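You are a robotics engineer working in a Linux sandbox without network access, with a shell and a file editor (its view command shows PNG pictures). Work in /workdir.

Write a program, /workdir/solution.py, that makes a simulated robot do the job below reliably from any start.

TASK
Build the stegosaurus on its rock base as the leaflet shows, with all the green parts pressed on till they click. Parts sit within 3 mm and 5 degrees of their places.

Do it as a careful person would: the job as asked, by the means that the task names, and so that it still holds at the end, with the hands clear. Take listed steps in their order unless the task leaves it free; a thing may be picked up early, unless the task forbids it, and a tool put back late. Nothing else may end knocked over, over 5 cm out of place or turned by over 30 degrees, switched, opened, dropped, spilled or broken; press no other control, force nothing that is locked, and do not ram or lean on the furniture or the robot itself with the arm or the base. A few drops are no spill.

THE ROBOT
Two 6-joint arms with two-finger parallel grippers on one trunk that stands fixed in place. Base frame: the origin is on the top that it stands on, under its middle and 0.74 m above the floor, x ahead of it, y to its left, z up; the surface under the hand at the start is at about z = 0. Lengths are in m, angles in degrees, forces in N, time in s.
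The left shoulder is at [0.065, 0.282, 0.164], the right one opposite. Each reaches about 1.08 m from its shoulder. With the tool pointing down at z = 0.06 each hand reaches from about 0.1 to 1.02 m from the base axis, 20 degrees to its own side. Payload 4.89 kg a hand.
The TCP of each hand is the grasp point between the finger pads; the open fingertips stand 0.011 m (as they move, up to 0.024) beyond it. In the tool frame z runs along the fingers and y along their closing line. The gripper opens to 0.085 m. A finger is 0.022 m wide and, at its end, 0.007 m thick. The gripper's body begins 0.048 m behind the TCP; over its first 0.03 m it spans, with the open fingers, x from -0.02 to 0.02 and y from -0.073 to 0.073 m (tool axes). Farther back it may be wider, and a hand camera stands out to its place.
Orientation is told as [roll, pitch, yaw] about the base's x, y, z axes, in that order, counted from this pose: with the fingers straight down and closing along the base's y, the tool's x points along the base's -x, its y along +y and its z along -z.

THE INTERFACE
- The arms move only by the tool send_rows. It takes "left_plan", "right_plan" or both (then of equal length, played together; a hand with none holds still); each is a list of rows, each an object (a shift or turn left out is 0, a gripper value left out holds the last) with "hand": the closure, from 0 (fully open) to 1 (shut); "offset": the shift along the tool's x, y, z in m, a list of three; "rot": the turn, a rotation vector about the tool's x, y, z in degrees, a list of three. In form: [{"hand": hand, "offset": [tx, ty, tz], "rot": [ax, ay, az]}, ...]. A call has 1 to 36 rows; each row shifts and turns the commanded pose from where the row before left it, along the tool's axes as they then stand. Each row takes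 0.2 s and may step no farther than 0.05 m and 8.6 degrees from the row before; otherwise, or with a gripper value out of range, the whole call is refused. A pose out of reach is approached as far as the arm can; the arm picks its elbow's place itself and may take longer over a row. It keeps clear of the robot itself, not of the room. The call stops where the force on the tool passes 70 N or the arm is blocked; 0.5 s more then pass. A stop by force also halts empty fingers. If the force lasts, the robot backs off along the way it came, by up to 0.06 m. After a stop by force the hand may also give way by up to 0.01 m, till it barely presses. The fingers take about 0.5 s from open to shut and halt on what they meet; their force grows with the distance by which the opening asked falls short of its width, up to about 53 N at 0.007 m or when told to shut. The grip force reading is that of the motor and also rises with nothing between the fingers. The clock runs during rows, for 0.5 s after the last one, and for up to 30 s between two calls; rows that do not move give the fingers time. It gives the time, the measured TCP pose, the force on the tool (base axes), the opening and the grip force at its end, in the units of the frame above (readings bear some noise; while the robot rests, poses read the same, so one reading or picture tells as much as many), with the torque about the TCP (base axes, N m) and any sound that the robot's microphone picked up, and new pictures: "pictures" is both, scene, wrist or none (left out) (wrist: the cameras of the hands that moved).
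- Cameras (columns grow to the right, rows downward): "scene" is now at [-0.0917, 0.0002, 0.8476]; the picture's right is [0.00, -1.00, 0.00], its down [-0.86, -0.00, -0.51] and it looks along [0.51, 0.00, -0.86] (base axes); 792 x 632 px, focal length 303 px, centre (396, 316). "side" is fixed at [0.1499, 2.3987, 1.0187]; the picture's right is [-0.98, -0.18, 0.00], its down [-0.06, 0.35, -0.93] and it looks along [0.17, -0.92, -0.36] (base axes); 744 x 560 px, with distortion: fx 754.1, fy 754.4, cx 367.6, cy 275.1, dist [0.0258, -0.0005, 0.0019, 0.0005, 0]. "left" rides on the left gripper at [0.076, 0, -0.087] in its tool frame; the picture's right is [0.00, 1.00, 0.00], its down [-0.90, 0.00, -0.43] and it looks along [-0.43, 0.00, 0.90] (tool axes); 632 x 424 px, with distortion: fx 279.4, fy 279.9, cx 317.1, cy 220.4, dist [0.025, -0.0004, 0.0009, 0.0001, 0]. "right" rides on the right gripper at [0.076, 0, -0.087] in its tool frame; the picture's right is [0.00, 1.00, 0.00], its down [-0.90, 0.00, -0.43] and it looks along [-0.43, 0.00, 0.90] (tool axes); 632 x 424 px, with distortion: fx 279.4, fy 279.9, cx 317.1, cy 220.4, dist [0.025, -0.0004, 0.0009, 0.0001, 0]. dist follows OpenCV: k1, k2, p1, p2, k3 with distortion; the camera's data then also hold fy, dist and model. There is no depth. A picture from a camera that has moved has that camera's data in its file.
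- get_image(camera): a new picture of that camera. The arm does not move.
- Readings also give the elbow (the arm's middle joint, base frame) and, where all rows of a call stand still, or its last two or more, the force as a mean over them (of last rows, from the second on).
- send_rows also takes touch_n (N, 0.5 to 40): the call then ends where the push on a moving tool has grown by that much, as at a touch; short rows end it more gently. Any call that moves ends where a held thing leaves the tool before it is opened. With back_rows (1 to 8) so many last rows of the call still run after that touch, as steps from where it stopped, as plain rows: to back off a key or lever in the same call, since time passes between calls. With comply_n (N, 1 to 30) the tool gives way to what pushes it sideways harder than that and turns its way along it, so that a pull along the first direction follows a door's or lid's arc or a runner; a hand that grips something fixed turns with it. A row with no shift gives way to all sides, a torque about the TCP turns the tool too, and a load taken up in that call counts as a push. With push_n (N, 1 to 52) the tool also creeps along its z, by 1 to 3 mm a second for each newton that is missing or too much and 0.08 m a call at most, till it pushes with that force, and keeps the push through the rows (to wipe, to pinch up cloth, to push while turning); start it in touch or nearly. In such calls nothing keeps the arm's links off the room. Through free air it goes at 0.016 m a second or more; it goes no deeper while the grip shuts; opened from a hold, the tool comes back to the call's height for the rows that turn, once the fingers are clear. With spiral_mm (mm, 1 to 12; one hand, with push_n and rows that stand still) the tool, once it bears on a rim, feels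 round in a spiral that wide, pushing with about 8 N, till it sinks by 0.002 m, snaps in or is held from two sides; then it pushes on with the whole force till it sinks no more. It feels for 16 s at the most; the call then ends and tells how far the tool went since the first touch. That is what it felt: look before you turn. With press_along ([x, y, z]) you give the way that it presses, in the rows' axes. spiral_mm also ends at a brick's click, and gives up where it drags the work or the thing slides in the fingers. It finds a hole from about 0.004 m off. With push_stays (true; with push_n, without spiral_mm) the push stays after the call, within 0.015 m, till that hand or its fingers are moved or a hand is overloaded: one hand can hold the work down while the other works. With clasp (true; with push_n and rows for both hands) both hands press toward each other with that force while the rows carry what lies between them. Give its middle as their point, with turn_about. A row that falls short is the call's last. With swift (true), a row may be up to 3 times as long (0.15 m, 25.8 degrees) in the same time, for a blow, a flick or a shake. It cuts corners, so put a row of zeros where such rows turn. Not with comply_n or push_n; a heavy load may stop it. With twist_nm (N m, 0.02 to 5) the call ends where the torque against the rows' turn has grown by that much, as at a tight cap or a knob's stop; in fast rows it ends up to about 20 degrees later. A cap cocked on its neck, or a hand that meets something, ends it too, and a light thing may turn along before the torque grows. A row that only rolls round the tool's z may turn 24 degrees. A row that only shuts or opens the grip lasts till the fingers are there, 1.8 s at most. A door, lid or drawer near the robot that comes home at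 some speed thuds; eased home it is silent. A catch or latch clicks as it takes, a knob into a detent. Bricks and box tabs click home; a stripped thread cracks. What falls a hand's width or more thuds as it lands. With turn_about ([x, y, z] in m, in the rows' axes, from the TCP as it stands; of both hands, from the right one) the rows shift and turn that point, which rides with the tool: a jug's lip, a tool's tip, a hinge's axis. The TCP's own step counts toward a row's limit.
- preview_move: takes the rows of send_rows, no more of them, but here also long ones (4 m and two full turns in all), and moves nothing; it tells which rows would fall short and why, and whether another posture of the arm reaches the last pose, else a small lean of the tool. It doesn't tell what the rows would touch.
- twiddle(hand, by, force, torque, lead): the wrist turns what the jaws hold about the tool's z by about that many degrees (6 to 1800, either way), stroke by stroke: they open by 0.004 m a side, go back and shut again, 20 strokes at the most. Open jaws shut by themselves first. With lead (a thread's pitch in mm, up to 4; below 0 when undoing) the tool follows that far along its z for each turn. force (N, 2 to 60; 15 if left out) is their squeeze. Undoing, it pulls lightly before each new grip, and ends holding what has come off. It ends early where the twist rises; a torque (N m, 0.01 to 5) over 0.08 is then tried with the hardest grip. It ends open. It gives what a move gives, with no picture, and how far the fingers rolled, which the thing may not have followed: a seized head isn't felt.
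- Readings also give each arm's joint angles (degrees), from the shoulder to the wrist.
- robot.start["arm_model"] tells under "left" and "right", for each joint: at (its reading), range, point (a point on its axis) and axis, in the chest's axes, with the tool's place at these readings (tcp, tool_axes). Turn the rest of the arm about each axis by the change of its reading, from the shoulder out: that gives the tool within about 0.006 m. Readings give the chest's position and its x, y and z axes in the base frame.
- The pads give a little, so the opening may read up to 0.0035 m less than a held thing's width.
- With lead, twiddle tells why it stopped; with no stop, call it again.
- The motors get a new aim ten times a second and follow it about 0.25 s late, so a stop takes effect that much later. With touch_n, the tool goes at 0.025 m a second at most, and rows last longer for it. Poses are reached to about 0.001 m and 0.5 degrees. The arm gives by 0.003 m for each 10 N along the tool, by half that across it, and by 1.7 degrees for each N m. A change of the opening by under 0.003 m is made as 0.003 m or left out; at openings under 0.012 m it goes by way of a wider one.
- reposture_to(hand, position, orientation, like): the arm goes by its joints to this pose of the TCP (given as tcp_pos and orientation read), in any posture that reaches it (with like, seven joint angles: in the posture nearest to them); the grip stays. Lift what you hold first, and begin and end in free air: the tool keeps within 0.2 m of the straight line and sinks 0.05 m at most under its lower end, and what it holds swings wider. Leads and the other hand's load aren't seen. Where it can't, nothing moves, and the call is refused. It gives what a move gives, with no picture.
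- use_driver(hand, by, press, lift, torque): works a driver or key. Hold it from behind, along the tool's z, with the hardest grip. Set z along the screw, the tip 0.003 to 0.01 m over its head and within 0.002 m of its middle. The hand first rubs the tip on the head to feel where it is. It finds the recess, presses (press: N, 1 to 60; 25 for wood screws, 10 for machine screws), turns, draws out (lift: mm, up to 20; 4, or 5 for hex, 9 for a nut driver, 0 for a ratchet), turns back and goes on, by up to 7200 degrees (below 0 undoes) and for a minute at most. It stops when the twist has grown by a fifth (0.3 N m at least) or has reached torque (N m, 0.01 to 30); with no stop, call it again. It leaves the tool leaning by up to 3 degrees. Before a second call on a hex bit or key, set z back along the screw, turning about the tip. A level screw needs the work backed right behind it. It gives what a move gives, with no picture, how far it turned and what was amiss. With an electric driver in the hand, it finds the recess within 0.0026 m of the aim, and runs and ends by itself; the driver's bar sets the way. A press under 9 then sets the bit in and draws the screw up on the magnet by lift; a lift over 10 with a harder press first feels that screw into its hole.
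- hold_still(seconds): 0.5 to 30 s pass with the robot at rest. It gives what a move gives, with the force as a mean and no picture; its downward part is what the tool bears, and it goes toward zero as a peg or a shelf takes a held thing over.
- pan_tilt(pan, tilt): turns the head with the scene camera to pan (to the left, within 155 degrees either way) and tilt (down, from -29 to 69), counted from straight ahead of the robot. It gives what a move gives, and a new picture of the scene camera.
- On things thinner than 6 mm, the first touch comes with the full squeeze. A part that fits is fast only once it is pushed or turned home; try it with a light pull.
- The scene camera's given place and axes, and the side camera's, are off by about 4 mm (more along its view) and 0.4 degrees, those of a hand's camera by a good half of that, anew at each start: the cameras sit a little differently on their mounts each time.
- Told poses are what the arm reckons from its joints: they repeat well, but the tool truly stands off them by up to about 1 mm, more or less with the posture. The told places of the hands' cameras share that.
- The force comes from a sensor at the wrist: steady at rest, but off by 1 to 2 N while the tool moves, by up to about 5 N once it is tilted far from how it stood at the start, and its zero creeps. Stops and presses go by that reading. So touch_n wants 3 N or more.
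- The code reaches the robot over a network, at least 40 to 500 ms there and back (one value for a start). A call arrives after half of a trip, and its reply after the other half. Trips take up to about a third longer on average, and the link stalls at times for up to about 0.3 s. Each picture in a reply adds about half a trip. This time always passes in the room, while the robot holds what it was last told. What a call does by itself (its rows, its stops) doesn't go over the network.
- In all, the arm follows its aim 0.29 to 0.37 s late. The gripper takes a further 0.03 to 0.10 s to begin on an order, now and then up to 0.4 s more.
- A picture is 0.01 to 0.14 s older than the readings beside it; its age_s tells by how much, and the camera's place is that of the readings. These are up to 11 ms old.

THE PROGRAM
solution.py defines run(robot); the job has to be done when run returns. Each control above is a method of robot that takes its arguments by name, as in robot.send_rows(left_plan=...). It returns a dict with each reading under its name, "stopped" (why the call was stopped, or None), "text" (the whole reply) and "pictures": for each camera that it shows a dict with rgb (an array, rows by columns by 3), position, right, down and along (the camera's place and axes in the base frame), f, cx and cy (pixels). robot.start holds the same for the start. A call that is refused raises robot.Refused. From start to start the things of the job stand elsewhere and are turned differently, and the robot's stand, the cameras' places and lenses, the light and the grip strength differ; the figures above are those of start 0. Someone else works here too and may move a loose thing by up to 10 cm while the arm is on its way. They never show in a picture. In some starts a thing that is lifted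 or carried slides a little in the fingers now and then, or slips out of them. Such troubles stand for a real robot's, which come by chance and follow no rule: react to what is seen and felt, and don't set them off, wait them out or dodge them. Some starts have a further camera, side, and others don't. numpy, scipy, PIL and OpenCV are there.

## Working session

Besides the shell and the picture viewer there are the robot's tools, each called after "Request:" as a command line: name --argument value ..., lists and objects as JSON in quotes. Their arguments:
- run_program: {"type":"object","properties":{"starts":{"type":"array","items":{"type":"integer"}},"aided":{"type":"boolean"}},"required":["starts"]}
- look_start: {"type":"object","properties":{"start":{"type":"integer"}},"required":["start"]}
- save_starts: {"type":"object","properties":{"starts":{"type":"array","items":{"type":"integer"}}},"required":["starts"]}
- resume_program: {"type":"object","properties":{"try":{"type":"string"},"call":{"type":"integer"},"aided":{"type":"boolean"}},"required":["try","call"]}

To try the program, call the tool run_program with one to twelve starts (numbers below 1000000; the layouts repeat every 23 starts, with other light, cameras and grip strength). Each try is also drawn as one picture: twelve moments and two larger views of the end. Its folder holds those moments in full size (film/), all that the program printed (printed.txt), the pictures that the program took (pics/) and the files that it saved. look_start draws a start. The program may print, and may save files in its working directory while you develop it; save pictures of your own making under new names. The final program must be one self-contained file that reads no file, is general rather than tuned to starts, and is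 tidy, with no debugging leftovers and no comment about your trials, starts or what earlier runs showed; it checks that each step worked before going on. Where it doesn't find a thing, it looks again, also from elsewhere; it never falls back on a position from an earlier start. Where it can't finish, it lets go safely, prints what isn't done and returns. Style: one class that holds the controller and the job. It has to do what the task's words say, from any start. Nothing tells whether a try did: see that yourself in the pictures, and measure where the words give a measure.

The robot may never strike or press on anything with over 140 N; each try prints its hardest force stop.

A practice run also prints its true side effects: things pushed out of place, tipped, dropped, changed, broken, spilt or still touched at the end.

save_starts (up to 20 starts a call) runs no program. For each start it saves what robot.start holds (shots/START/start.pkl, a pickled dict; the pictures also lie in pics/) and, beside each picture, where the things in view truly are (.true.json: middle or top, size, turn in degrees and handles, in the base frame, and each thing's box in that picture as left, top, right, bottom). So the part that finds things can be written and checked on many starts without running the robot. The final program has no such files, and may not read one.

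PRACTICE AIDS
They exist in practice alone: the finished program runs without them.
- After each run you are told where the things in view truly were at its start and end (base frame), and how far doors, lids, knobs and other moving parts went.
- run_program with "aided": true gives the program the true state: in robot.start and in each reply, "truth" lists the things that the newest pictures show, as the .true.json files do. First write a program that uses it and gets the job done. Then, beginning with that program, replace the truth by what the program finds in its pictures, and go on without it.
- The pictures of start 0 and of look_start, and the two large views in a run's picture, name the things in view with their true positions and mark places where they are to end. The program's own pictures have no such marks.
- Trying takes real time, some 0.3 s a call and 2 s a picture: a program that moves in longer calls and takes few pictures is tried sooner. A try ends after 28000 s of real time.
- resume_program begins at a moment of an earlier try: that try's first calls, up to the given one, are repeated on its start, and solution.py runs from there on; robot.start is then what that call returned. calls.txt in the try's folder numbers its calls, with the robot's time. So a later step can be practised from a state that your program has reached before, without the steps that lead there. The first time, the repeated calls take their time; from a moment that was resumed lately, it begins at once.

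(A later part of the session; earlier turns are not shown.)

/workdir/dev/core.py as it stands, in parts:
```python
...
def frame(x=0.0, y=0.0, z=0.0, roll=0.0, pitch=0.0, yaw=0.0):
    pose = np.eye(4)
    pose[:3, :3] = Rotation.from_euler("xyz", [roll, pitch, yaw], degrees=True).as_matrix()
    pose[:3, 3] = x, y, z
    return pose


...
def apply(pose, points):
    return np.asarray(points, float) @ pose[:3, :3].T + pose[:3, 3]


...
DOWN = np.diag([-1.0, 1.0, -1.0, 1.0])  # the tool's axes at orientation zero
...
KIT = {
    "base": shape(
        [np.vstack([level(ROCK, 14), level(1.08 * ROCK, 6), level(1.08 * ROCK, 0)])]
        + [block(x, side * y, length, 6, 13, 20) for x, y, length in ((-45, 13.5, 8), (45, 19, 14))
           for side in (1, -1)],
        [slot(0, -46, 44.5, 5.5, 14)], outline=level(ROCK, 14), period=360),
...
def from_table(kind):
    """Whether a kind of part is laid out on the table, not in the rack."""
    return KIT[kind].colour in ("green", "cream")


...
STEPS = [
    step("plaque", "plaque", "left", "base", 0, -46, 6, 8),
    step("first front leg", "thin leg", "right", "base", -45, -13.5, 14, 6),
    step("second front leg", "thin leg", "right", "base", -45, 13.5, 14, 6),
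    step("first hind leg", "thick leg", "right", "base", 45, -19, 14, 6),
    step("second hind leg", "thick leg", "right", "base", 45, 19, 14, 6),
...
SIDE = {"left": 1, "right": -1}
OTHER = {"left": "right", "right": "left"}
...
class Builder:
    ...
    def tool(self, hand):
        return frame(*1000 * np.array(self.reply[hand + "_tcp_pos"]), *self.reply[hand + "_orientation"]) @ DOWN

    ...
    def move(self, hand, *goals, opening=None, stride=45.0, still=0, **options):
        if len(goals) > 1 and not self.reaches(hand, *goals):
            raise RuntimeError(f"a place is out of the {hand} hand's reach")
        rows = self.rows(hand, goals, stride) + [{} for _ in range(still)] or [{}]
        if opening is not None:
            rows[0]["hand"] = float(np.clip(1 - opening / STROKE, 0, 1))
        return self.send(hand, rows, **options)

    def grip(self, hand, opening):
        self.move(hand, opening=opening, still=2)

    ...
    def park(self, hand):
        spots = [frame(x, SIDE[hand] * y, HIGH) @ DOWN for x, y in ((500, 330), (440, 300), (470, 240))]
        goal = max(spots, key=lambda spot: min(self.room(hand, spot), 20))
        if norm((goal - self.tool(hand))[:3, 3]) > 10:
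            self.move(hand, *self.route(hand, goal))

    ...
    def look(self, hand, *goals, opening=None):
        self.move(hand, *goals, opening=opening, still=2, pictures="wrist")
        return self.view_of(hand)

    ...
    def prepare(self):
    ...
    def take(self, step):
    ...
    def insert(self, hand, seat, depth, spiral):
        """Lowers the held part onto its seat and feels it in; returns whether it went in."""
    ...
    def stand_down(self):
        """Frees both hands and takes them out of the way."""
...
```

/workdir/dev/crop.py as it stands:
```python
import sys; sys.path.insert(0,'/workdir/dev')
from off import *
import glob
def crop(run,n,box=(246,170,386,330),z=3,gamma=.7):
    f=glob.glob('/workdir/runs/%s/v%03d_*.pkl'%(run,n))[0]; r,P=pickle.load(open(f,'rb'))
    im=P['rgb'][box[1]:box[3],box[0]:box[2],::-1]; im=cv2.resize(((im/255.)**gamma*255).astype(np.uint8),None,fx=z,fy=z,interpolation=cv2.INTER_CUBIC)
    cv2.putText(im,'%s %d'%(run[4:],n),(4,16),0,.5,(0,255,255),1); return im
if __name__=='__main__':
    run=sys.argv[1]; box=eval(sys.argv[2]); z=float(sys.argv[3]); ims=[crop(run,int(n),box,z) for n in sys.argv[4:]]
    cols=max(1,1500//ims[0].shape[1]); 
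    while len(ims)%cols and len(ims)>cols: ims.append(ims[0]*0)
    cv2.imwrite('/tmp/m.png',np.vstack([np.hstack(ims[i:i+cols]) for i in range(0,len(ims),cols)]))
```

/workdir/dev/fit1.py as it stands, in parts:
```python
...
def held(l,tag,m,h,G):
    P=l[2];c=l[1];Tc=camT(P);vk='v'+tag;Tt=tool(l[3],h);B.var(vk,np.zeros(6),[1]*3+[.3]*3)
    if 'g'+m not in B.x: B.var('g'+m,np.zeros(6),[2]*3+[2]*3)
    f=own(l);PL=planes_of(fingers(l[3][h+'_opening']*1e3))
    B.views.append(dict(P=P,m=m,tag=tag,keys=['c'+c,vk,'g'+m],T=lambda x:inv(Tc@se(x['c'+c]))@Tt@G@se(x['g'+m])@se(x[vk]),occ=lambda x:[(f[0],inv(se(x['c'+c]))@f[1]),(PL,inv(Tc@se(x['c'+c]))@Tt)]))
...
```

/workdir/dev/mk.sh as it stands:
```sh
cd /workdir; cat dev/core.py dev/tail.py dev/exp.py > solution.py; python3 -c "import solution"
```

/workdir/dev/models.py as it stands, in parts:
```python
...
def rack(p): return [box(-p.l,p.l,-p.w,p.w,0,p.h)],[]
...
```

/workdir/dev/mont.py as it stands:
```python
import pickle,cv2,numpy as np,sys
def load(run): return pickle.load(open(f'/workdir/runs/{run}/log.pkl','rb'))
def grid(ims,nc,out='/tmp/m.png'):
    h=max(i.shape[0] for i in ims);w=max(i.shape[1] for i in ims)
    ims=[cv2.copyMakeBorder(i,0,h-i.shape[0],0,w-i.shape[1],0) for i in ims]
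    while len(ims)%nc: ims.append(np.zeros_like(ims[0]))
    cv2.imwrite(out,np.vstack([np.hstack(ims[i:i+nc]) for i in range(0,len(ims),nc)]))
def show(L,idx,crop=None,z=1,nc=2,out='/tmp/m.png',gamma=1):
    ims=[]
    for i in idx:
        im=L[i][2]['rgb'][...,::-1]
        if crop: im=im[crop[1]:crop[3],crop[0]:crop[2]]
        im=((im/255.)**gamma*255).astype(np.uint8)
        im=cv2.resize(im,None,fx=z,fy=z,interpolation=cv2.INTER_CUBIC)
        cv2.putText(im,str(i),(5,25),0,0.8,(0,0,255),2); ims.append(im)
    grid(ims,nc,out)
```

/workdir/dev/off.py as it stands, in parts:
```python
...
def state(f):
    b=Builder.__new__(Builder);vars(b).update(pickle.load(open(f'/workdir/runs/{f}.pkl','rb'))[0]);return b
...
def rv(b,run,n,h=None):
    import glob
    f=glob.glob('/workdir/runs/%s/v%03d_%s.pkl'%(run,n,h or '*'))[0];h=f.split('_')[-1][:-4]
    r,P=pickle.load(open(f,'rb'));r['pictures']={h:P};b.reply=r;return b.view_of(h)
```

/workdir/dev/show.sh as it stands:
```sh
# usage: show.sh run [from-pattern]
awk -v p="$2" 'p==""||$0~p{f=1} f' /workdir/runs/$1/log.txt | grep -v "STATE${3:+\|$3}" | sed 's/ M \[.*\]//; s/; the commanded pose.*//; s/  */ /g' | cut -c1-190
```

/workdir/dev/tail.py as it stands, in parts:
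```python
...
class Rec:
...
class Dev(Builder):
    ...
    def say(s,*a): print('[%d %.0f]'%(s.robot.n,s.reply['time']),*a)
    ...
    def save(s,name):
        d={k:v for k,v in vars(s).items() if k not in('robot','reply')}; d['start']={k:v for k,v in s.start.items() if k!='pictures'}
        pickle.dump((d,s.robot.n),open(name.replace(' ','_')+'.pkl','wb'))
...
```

View /tmp/m.png

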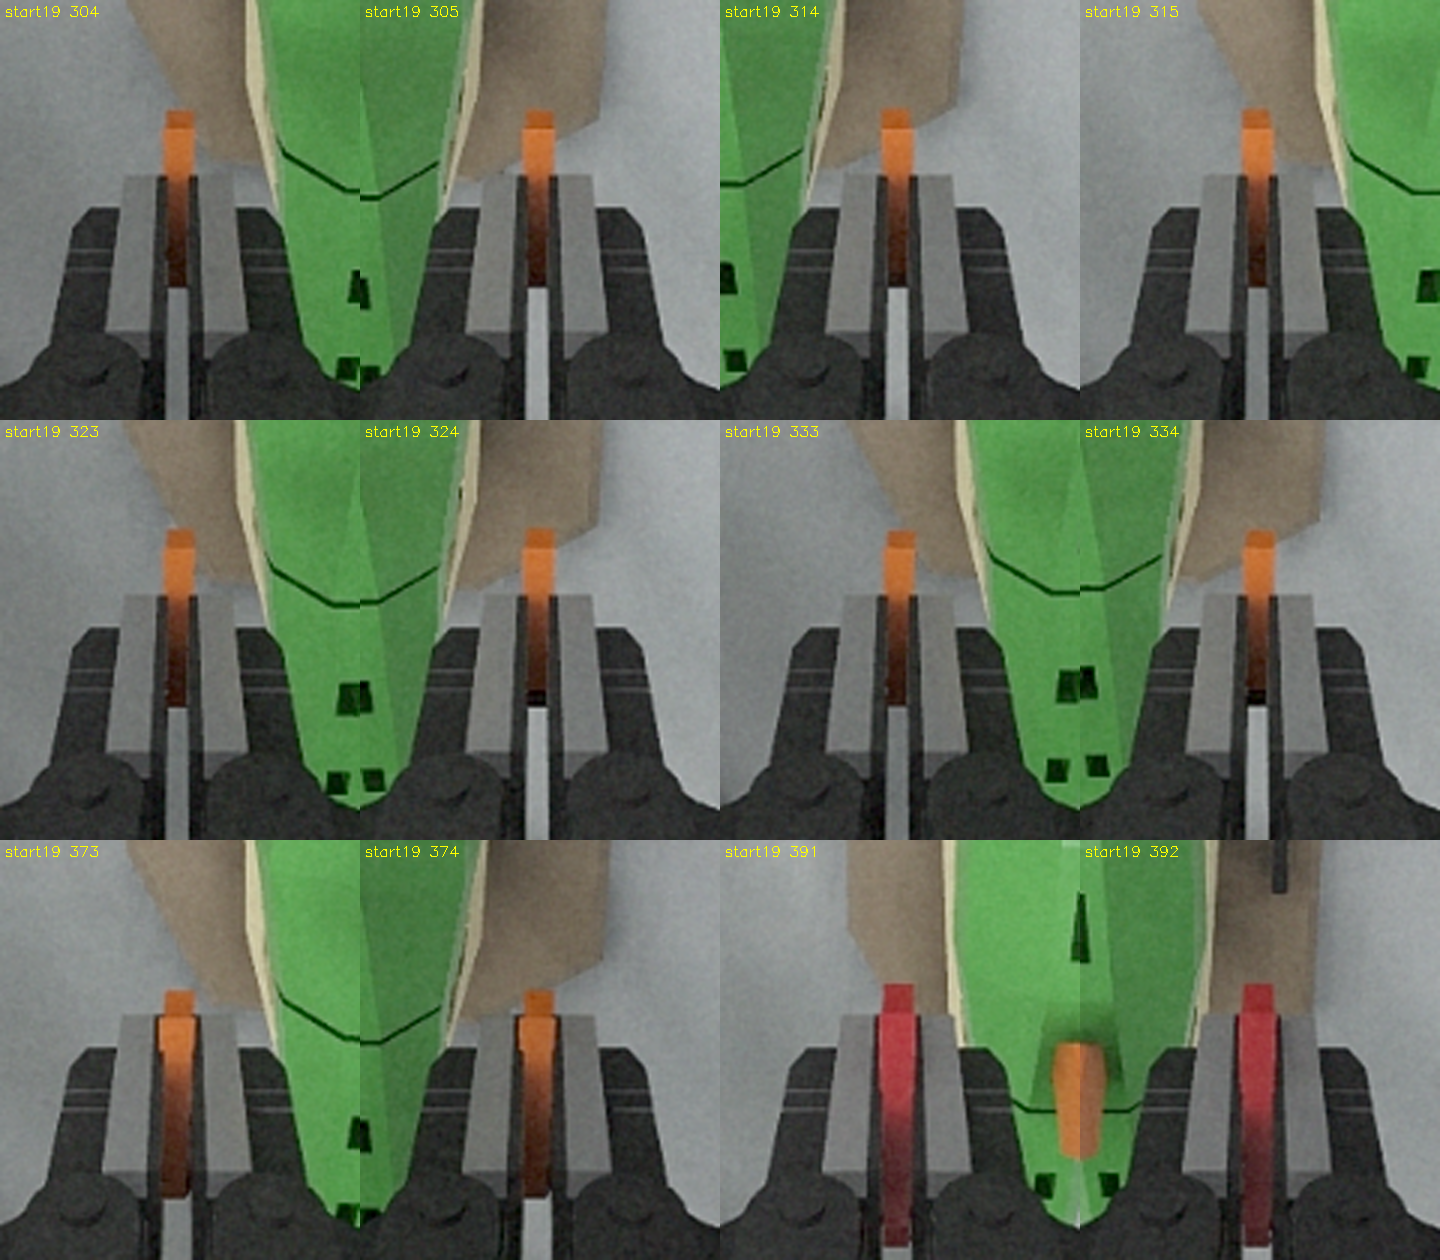

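```bash
cd /workdir && sed -n '405,412p' runs/025_start19/calls.txt | cut -c1-200; sh dev/show.sh 025_start19 "===== second front" "stock" | head -22;  python3 - <<'E'
import sys; sys.path.insert(0,'/workdir/dev')
from crop import *
ims=[crop('025_start19',n,(236,150,396,330),2.2) for n in (73,92,93)]+[crop('025_start19',428,(200,60,460,280),1.8)]
ims+=[crop('025_start19',45,(150,60,480,280),1.6),crop('025_start8',38,(150,60,480,280),1.6) if glob.glob('/workdir/runs/025_start8/v038*') else ims[0]]
grid(ims,3)
E
ls runs/025_start8/v0[1-4]*.pkl | sed 's/.*\/v//; s/.pkl//' | tr '\n' ' '
```

```text
405 757.5 s send_rows
406 759.7 s send_rows
407 760.9 s send_rows
408 762.2 s send_rows
409 762.2 s preview_move
410 763.5 s send_rows
411 764.5 s send_rows
412 764.6 s preview_move
[82 152] ===== second front leg
[85 154] grasp (0, 36) gap 76.6
[86 156] fit thin leg 0.83 [ 658.36 -178.16 -0.41 0.22 -0. 101.78] d [-0.23 -0.15 -0.34 0.16 0.02 -0.56] 
[86 156] fit thin leg agree 0.86 [ 658.37 -178.21 -0.41 0.3 0. 101.74] d [-0.05 -0. -0. 0.08 0. -0.04] 
[93 166] fit thin leg held 0.11 [ 0.18 1.49 45.1 -179.56 2.19 89.49] d [ 0.54 -0.23 -0. 0.22 -1.79 0.54] 
[93 166] best thin leg held 0.48 [ -8.51 1.04 49.81 156.82 1.17 89.11] d [ -0.7 -8.73 -4.63 -23.6 1.03 0.37]
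[93 166] best base 0.76 [502.77 -41.51 -0.7 0.5 0.49 58.01] d [-0.01 0.41 -0.01 0.35 0.32 0.06]
[96 173] push right 6 [ 0.7 0.74 -3.02 0.16 -0.19 -0. ] F [-0.9, -0.5, 6.6] open 21.6
[97 176] TEXT right heard: snap
[97 176] push right 26 [ 0.27 -0.12 -10.32 -0.05 -0.59 -0.1 ] F [-4.5, -4.8, 26.1] open 21.6
[98 178] push right 1 [ 0.25 0.1 -10.32 -0.05 -0.59 -0.2 ] F [2.1, -1.0, 3.1] open 21.6
[101 182] best base 0.91 [502.15 -41.51 -0.6 0.18 0.34 57.62] d [-0.33 0.53 0.09 -0.31 -0.15 -0.39]
[101 182] fit thin leg 0.76 [466.49 -72.52 14.13 0.14 0.05 57.6 ] d [-0.28 0. 0.13 0.14 0.05 -0.02] 
[101 182] ===== first hind leg
[104 185] grasp (0, 48) gap 48.7
[105 187] fit thick leg 0.70 [ 649.64 -337.99 0.11 0.04 -0.03 109.72] d [-0.07 -0.32 0.17 -0.02 -0.02 -0.62] 
[105 187] fit thick leg agree 0.79 [ 649.82 -337.92 0. 0.14 -0.04 109.67] d [-0. -0.19 -0.11 0.1 -0. -0.05] 
[112 197] fit thick leg held 0.85 [ -0.61 -0.07 45.17 -179.78 -0.08 89.81] d [ 0.35 -0.37 -0.28 0.48 0.11 -0.13] 
[112 197] best base 0.65 [501.85 -41.85 -0.43 0.56 -0. 57.65] d [-0.44 0.07 0.17 0.37 -0.35 0.03]
[115 205] push right 6 [ 0.62 -0.07 1.45 -0.18 -0.02 -0.16] F [1.4, -0.7, 4.9] open 33.5
[116 207] TEXT right heard: snap
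[116 207] push right 26 [ 0.19 -0.72 0.36 -0.28 0.08 -0.06] F [-3.7, -4.1, 25.6] open 33.5
011_right 012_right 014_right 016_right 017_right 018_right 019_right 020_right 024_left 025_left 026_left 027_left 028_left 030_left 032_left 038_left 039_left 047_left 
```

View /tmp/m.png

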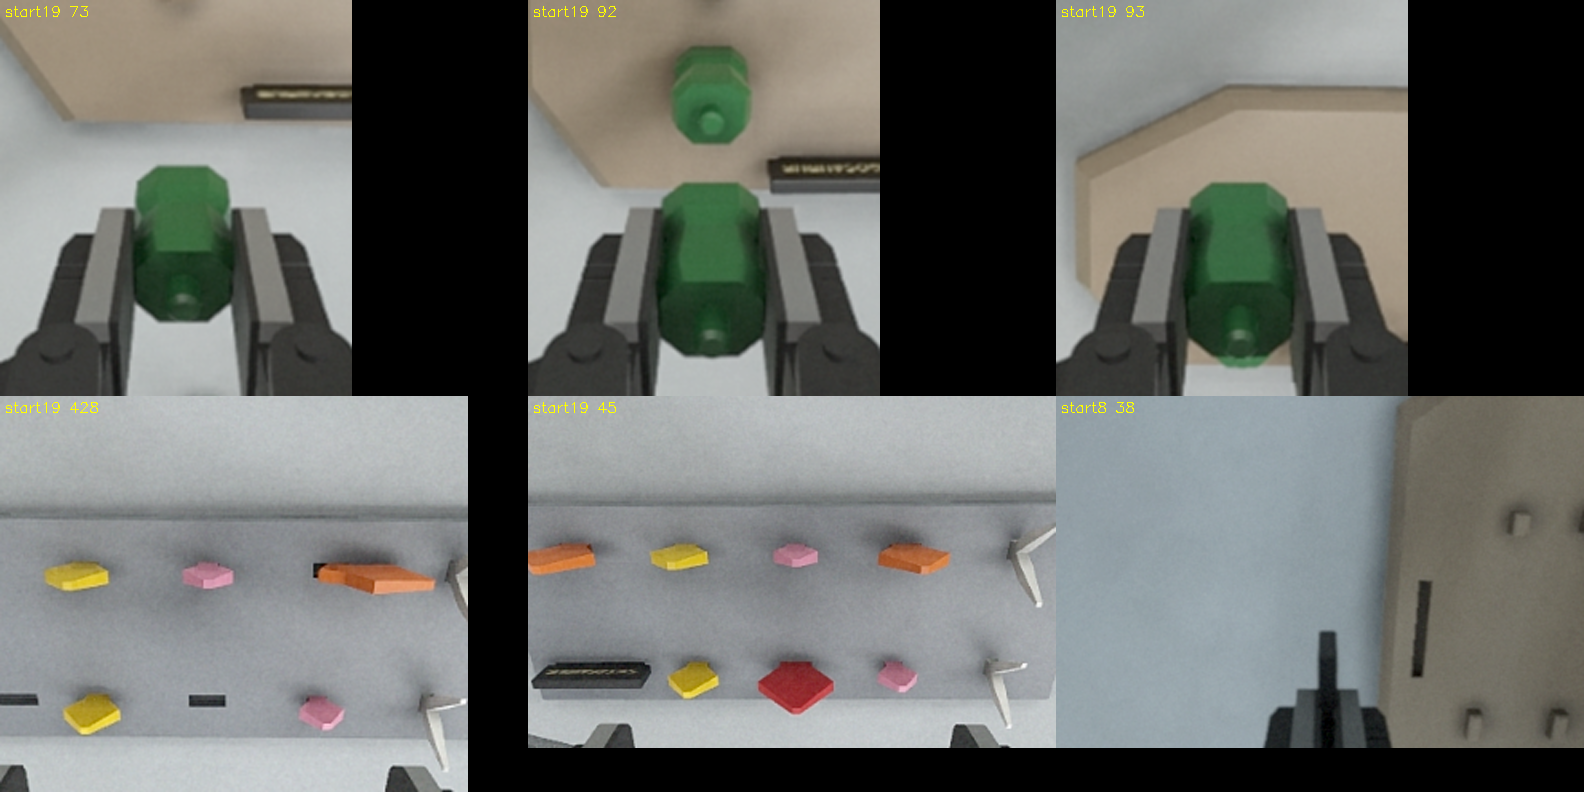

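```bash
cd /workdir
cp dev/exp.py dev/exp_whole.py; cp dev/core.py dev/core_v2.py
cat > dev/exp.py <<'E'
import builtins
_log=open('log.txt','w')
def print(*a):
    builtins.print(*a,file=_log,flush=True)
    if not str(a[0]).startswith('['): builtins.print(*a)
def run(robot):
    b=Dev(Rec(robot)); b.prepare(); rng=np.random.default_rng(int(robot.start['left_tcp_pos'][0]*1e4))
    S={s.name:s for s in STEPS}; base=b.built['base'].pose; rack=b.rack.pose
    plan=[('plaque',apply(rack,(0,0,0))[:2]+(-130,60)),('inner spike',(620,60)),('pink neck plate',apply(base,(70,0,0))[:2]),('red plate',None),('outer spike',None),
          ('yellow neck plate',apply(rack,(-60,50,0))[:2]),('front orange plate',None),('tail',None),('first front leg',None),('first hind leg',apply(base,(-45,0,0))[:2]),('second front leg',None),('head',None),('neck',None),('back',None),('belly',None)]
    drops=[]
    for name,xy in plan:
        st=S[name]; h=st.hand
        try:
            b.park(OTHER[h]); b.take(st); p=b.held[h]; T=b.tool(h); low=apply(T@p.pose,KIT[p.kind].corners)[:,2].min()
            H=rng.uniform(25,60) if xy is None and not from_table(st.kind) else rng.uniform(65,100)
            T=frame(z=H-low)@T; b.move(h,T)
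            if xy is not None: T=frame(*(np.array(xy)-T[:2,3]))@T; b.move(h,T)
            b.held[h]=None; b.move(h,frame(rng.uniform(-15,15),rng.uniform(-15,15),10)@T,opening=KIT[p.kind].grip.width+6,still=3)
            x,y=T[:2,3]; x=max(x,330); ns=[]
            b.look(h,frame(x,y,200)@DOWN,opening=85); ns.append(b.robot.n)
            for yaw in (90,-20,-130):
                b.look(h,frame(x,y,100,yaw=SIDE[h]*yaw)@DOWN); ns.append(b.robot.n)
            drops.append((name,st.kind,H,T[:3,3],ns)); b.save('drop_'+name); b.say('DROP',name,H,T[:3,3],ns)
        except (RuntimeError,robot.Refused) as e: print(name,e); b.stand_down()
    pickle.dump(drops,open('drops.pkl','wb')); b.stand_down()
E
sh dev/mk.sh; rm -f log.txt
```

```text
(no output)
```

Request:
run_program --starts '[0,8,12,17]'

```text
start 0: the program ran to its end; ended at 512 s after 251 calls; force stops 0; side effects: sg leg0 on the floor; picture: runs/026_start0/film.png
truly, at the start (base frame, m): rock base middle [0.516, -0.071, 0.011], turned 69.0 degrees; model belly middle [0.529, -0.34, 0.016], turned 89.0 degrees; red back plate middle [0.563, 0.315, 0.03], turned 100.0 degrees; orange back plate middle [0.521, 0.206, 0.026], turned 100.0 degrees; orange back plate middle [0.496, 0.354, 0.026], turned 100.0 degrees; yellow back plate middle [0.572, 0.266, 0.023], turned 100.0 degrees; pink back plate middle [0.504, 0.305, 0.02], turned 100.0 degrees; yellow back plate middle [0.512, 0.256, 0.023], turned 100.0 degrees; pink back plate middle [0.555, 0.364, 0.02], turned 100.0 degrees; tail spike middle [0.487, 0.404, 0.024], turned 100.0 degrees; tail spike middle [0.547, 0.413, 0.024], turned 100.0 degrees; title plaque middle [0.58, 0.216, 0.018], turned 100.0 degrees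; thin leg middle [0.652, -0.187, 0.022], turned 89.0 degrees; thin leg middle [0.589, -0.277, 0.022], turned 115.0 degrees; thick leg middle [0.642, -0.277, 0.022], turned 88.0 degrees; thick leg middle [0.51, -0.467, 0.022], turned 90.0 degrees
truly, at the end (base frame, m): rock base middle [0.516, -0.071, 0.011], turned 69.0 degrees; model belly middle [0.538, -0.337, 0.016], turned 86.0 degrees; red back plate middle [0.564, 0.315, 0.03], turned 100.0 degrees; orange back plate middle [0.521, 0.206, 0.026], turned 100.0 degrees; orange back plate middle [0.496, 0.354, 0.026], turned 100.0 degrees; yellow back plate middle [0.572, 0.265, 0.023], turned 100.0 degrees; pink back plate middle [0.541, -0.006, 0.029], turned 99.0 degrees; yellow back plate middle [0.472, 0.245, 0.003], turned 85.0 degrees; tail spike middle [0.487, 0.403, 0.024], turned 99.0 degrees; tail spike middle [0.666, 0.061, 0.003], turned -160.0 degrees; title plaque middle [0.405, 0.372, 0.013], turned 99.0 degrees; thin leg middle [0.721, -0.569, -0.731], turned -96.0 degrees; thin leg middle [0.589, -0.277, 0.022], turned 116.0 degrees; thick leg middle [0.642, -0.277, 0.022], turned 88.0 degrees; thick leg middle [0.529, -0.112, 0.027], turned 64.0 degrees; model back middle [0.46, -0.286, 0.019], turned 96.0 degrees

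start 8: the program ran to its end; ended at 496 s after 246 calls; force stops 0; side effects: none; picture: runs/026_start8/film.png
truly, at the start (base frame, m): rock base middle [0.457, -0.031, 0.011], turned 103.0 degrees; model belly middle [0.521, -0.32, 0.016], turned 97.0 degrees; red back plate middle [0.546, 0.286, 0.03], turned 68.0 degrees; orange back plate middle [0.452, 0.216, 0.026], turned 68.0 degrees; orange back plate middle [0.509, 0.355, 0.026], turned 68.0 degrees; yellow back plate middle [0.527, 0.239, 0.023], turned 68.0 degrees; pink back plate middle [0.49, 0.309, 0.02], turned 68.0 degrees; yellow back plate middle [0.471, 0.262, 0.023], turned 68.0 degrees; pink back plate middle [0.565, 0.332, 0.02], turned 68.0 degrees; tail spike middle [0.528, 0.401, 0.024], turned 68.0 degrees; tail spike middle [0.584, 0.378, 0.024], turned 68.0 degrees; title plaque middle [0.508, 0.193, 0.018], turned 68.0 degrees; thin leg middle [0.599, -0.261, 0.022], turned 117.0 degrees; thin leg middle [0.619, -0.379, 0.022], turned 126.0 degrees; thick leg middle [0.648, -0.316, 0.022], turned 83.0 degrees; thick leg middle [0.649, -0.436, 0.022], turned 58.0 degrees
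truly, at the end (base frame, m): rock base middle [0.457, -0.031, 0.011], turned 103.0 degrees; model belly middle [0.519, -0.319, 0.016], turned 117.0 degrees; red back plate middle [0.568, 0.277, 0.013], turned 67.0 degrees; orange back plate middle [0.453, 0.216, 0.026], turned 68.0 degrees; orange back plate middle [0.519, 0.367, 0.024], turned 100.0 degrees; yellow back plate middle [0.527, 0.24, 0.023], turned 68.0 degrees; pink back plate middle [0.49, 0.308, 0.02], turned 68.0 degrees; yellow back plate middle [0.633, 0.304, 0.003], turned 64.0 degrees; pink back plate middle [0.44, 0.033, 0.029], turned 68.0 degrees; tail spike middle [0.526, 0.398, 0.023], turned 68.0 degrees; tail spike middle [0.667, 0.051, 0.003], turned 179.0 degrees; title plaque middle [0.365, 0.338, 0.003], turned 66.0 degrees; thin leg middle [0.6, -0.261, 0.022], turned 111.0 degrees; thin leg middle [0.604, -0.358, 0.011], turned -52.0 degrees; thick leg middle [0.648, -0.316, 0.022], turned 83.0 degrees; thick leg middle [0.449, -0.063, 0.026], turned 80.0 degrees

start 12: the program ran to its end; ended at 608 s after 264 calls; force stops 0; side effects: none; picture: runs/026_start12/film.png
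truly, at the start (base frame, m): rock base middle [0.471, -0.081, 0.011], turned 101.0 degrees; model belly middle [0.537, -0.325, 0.016], turned 94.0 degrees; red back plate middle [0.572, 0.256, 0.03], turned 108.0 degrees; orange back plate middle [0.545, 0.143, 0.026], turned 108.0 degrees; orange back plate middle [0.499, 0.286, 0.026], turned 108.0 degrees; yellow back plate middle [0.587, 0.208, 0.023], turned 108.0 degrees; pink back plate middle [0.514, 0.238, 0.02], turned 108.0 degrees; yellow back plate middle [0.53, 0.19, 0.023], turned 108.0 degrees; pink back plate middle [0.557, 0.304, 0.02], turned 108.0 degrees; tail spike middle [0.484, 0.333, 0.024], turned 108.0 degrees; tail spike middle [0.541, 0.351, 0.024], turned 108.0 degrees; title plaque middle [0.602, 0.161, 0.018], turned 108.0 degrees; thin leg middle [0.593, -0.143, 0.022], turned 62.0 degrees; thin leg middle [0.596, -0.31, 0.022], turned 89.0 degrees; thick leg middle [0.648, -0.316, 0.022], turned 118.0 degrees; thick leg middle [0.474, -0.416, 0.022], turned 79.0 degrees
truly, at the end (base frame, m): rock base middle [0.471, -0.081, 0.011], turned 101.0 degrees; model belly middle [0.54, -0.324, 0.016], turned 117.0 degrees; red back plate middle [0.572, 0.256, 0.03], turned 108.0 degrees; orange back plate middle [0.542, 0.154, 0.023], turned 104.0 degrees; orange back plate middle [0.499, 0.286, 0.026], turned 108.0 degrees; yellow back plate middle [0.587, 0.208, 0.023], turned 108.0 degrees; pink back plate middle [0.514, 0.238, 0.02], turned 108.0 degrees; yellow back plate middle [0.496, 0.171, 0.003], turned 100.0 degrees; pink back plate middle [0.456, -0.015, 0.029], turned 108.0 degrees; tail spike middle [0.671, 0.074, 0.003], turned 8.0 degrees; tail spike middle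 [0.541, 0.351, 0.024], turned 107.0 degrees; title plaque middle [0.404, 0.405, 0.003], turned 177.0 degrees; thin leg middle [0.615, -0.141, 0.01], turned 158.0 degrees; thin leg middle [0.595, -0.31, 0.022], turned 88.0 degrees; thick leg middle [0.648, -0.316, 0.022], turned 118.0 degrees; thick leg middle [0.467, -0.153, 0.024], turned 87.0 degrees
head the head is no longer where it was

start 17: the program ran to its end; ended at 509 s after 250 calls; force stops 0; side effects: none; picture: runs/026_start17/film.png
truly, at the start (base frame, m): rock base middle [0.501, -0.064, 0.011], turned 107.0 degrees; model belly middle [0.533, -0.367, 0.016], turned 96.0 degrees; red back plate middle [0.524, 0.239, 0.03], turned 91.0 degrees; orange back plate middle [0.466, 0.138, 0.026], turned 91.0 degrees; orange back plate middle [0.463, 0.288, 0.026], turned 91.0 degrees; yellow back plate middle [0.525, 0.189, 0.023], turned 91.0 degrees; pink back plate middle [0.464, 0.238, 0.02], turned 91.0 degrees; yellow back plate middle [0.465, 0.188, 0.023], turned 91.0 degrees; pink back plate middle [0.523, 0.289, 0.02], turned 91.0 degrees; tail spike middle [0.462, 0.338, 0.024], turned 91.0 degrees; tail spike middle [0.522, 0.339, 0.024], turned 91.0 degrees; title plaque middle [0.526, 0.139, 0.018], turned 91.0 degrees; thin leg middle [0.602, -0.234, 0.022], turned 98.0 degrees; thin leg middle [0.624, -0.322, 0.022], turned 93.0 degrees; thick leg middle [0.65, -0.205, 0.022], turned 71.0 degrees; thick leg middle [0.603, -0.482, 0.022], turned 98.0 degrees
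truly, at the end (base frame, m): rock base middle [0.501, -0.064, 0.011], turned 107.0 degrees; model belly middle [0.533, -0.365, 0.016], turned 84.0 degrees; red back plate middle [0.528, 0.24, 0.029], turned 91.0 degrees; orange back plate middle [0.467, 0.138, 0.026], turned 91.0 degrees; orange back plate middle [0.463, 0.288, 0.026], turned 91.0 degrees; yellow back plate middle [0.568, 0.291, 0.003], turned 114.0 degrees; pink back plate middle [0.464, 0.238, 0.02], turned 91.0 degrees; yellow back plate middle [0.465, 0.188, 0.023], turned 91.0 degrees; pink back plate middle [0.48, 0.002, 0.029], turned 92.0 degrees; tail spike middle [0.619, 0.059, 0.019], turned 92.0 degrees; tail spike middle [0.522, 0.34, 0.024], turned 91.0 degrees; title plaque middle [0.346, 0.272, 0.003], turned 48.0 degrees; thin leg middle [0.59, -0.202, 0.022], turned 102.0 degrees; thin leg middle [0.624, -0.322, 0.022], turned 93.0 degrees; thick leg middle [0.513, -0.11, 0.043], turned 72.0 degrees; thick leg middle [0.603, -0.482, 0.022], turned 98.0 degrees
```

```bash
cd /workdir; cp dev/exp.py dev/exp_drops.py; python3 - <<'E'
import sys; sys.path.insert(0,'/workdir/dev')
from crop import *
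for k,runs in enumerate((('026_start0','026_start8'),('026_start12','026_start17'))):
    ims=[]
    for run in runs:
        D=pickle.load(open(f'runs/{run}/drops.pkl','rb'))
        row=[crop(run,d[4][2],(166,90,466,330),0.85,1) for d in D]
        ims+=row+[row[0]*0]*(18-len(row))
    grid(ims,6,'/tmp/m%d.png'%k)
E
```

```text
(no output)
```

View /tmp/m0.png

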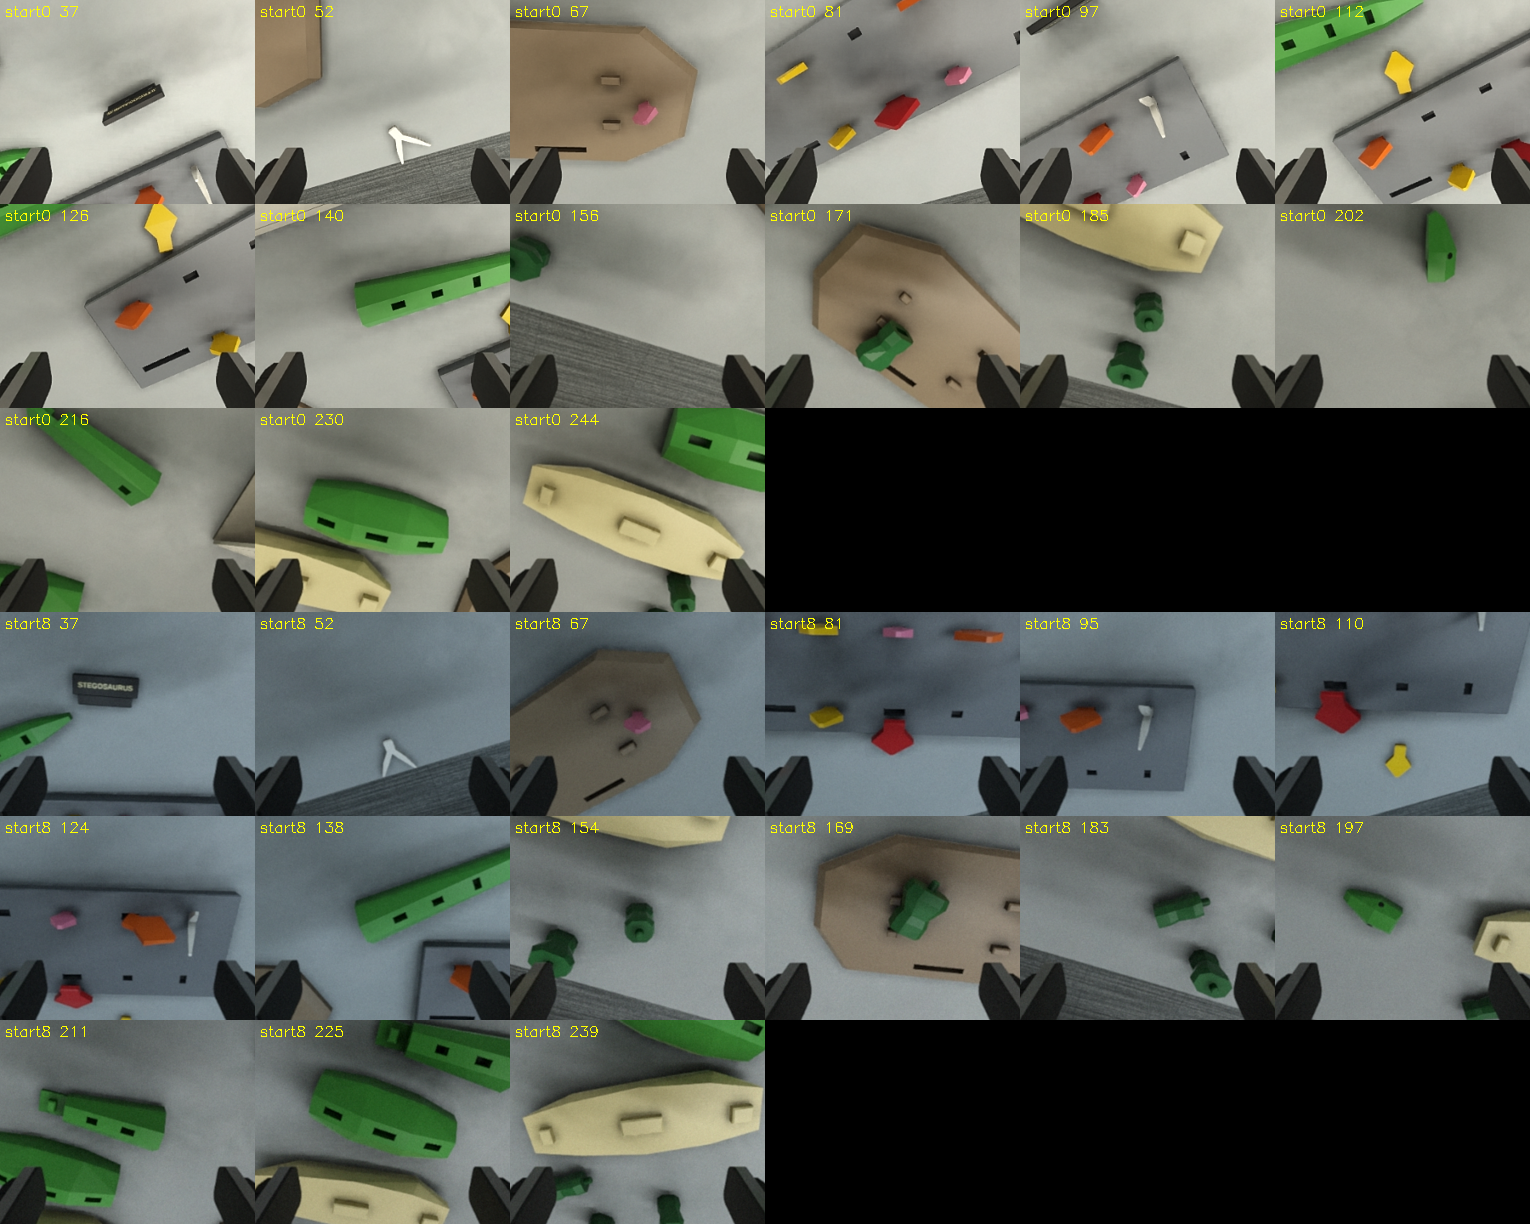

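View /tmp/m1.png

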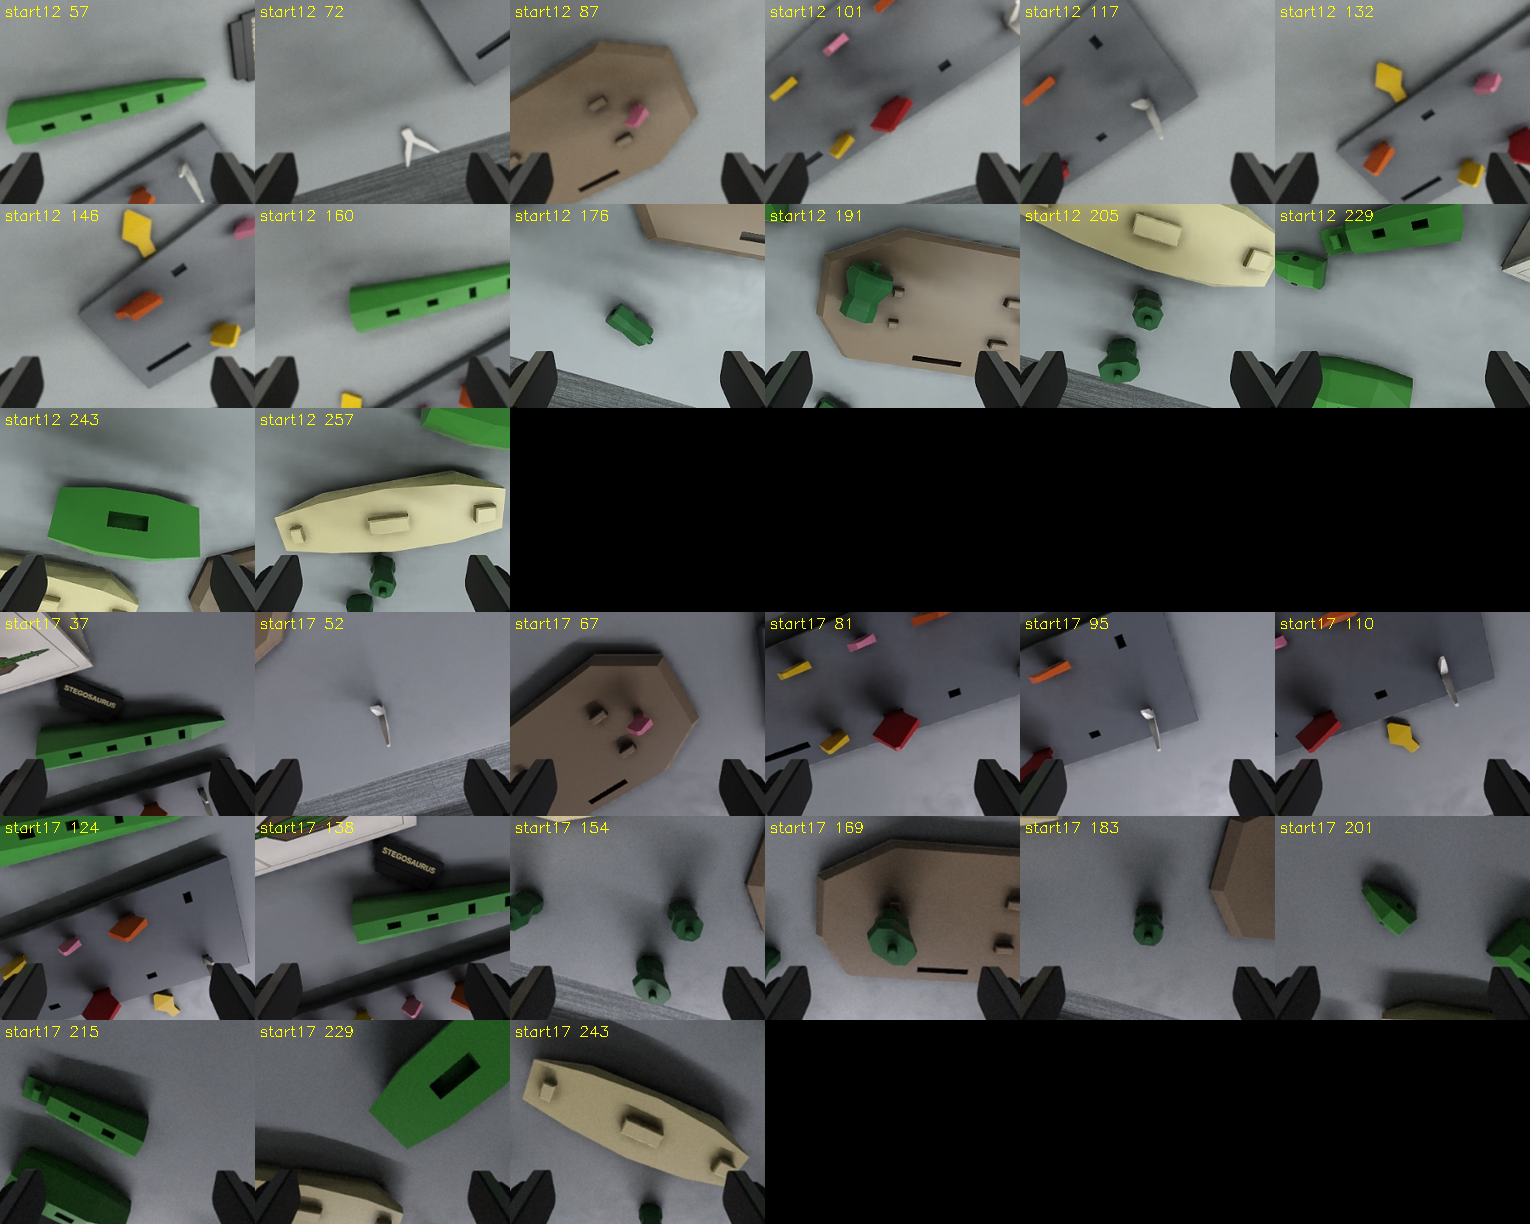

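```bash
cd /workdir && cat > /tmp/t.py <<'E'
import sys; sys.path.insert(0,'/workdir/dev')
from off import *
ims=[]
for run in ('026_start0','026_start8','026_start12','026_start17'):
    D=pickle.load(open(f'runs/{run}/drops.pkl','rb'))
    for d,k in ((D[0],0),(D[1],0),(D[0],3),(D[4],1)):
        b=state(run+'/drop_'+d[0].replace(' ','_')); v=rv(b,run,d[4][k])
        red,green,blue=np.moveaxis(np.log(v.image/v.grey+.1),2,0); st=np.hypot(red-green,blue-green)
        level=v.image[...,1]; ratio=(level+4)/(cv2.medianBlur(level.astype(np.uint8),71)+4.)
        im=v.image[...,::-1].astype(np.uint8).copy()
        im[(ratio>1.13)&(st<.16)]=(255,0,255); im[(ratio<.6)&(st<.16)]=(255,255,0)
        ims.append(cv2.resize(im[:340,60:572],None,fx=.75,fy=.75,interpolation=cv2.INTER_AREA))
grid(ims,4)
E
python3 /tmp/t.py
```

```text
(no output)
```

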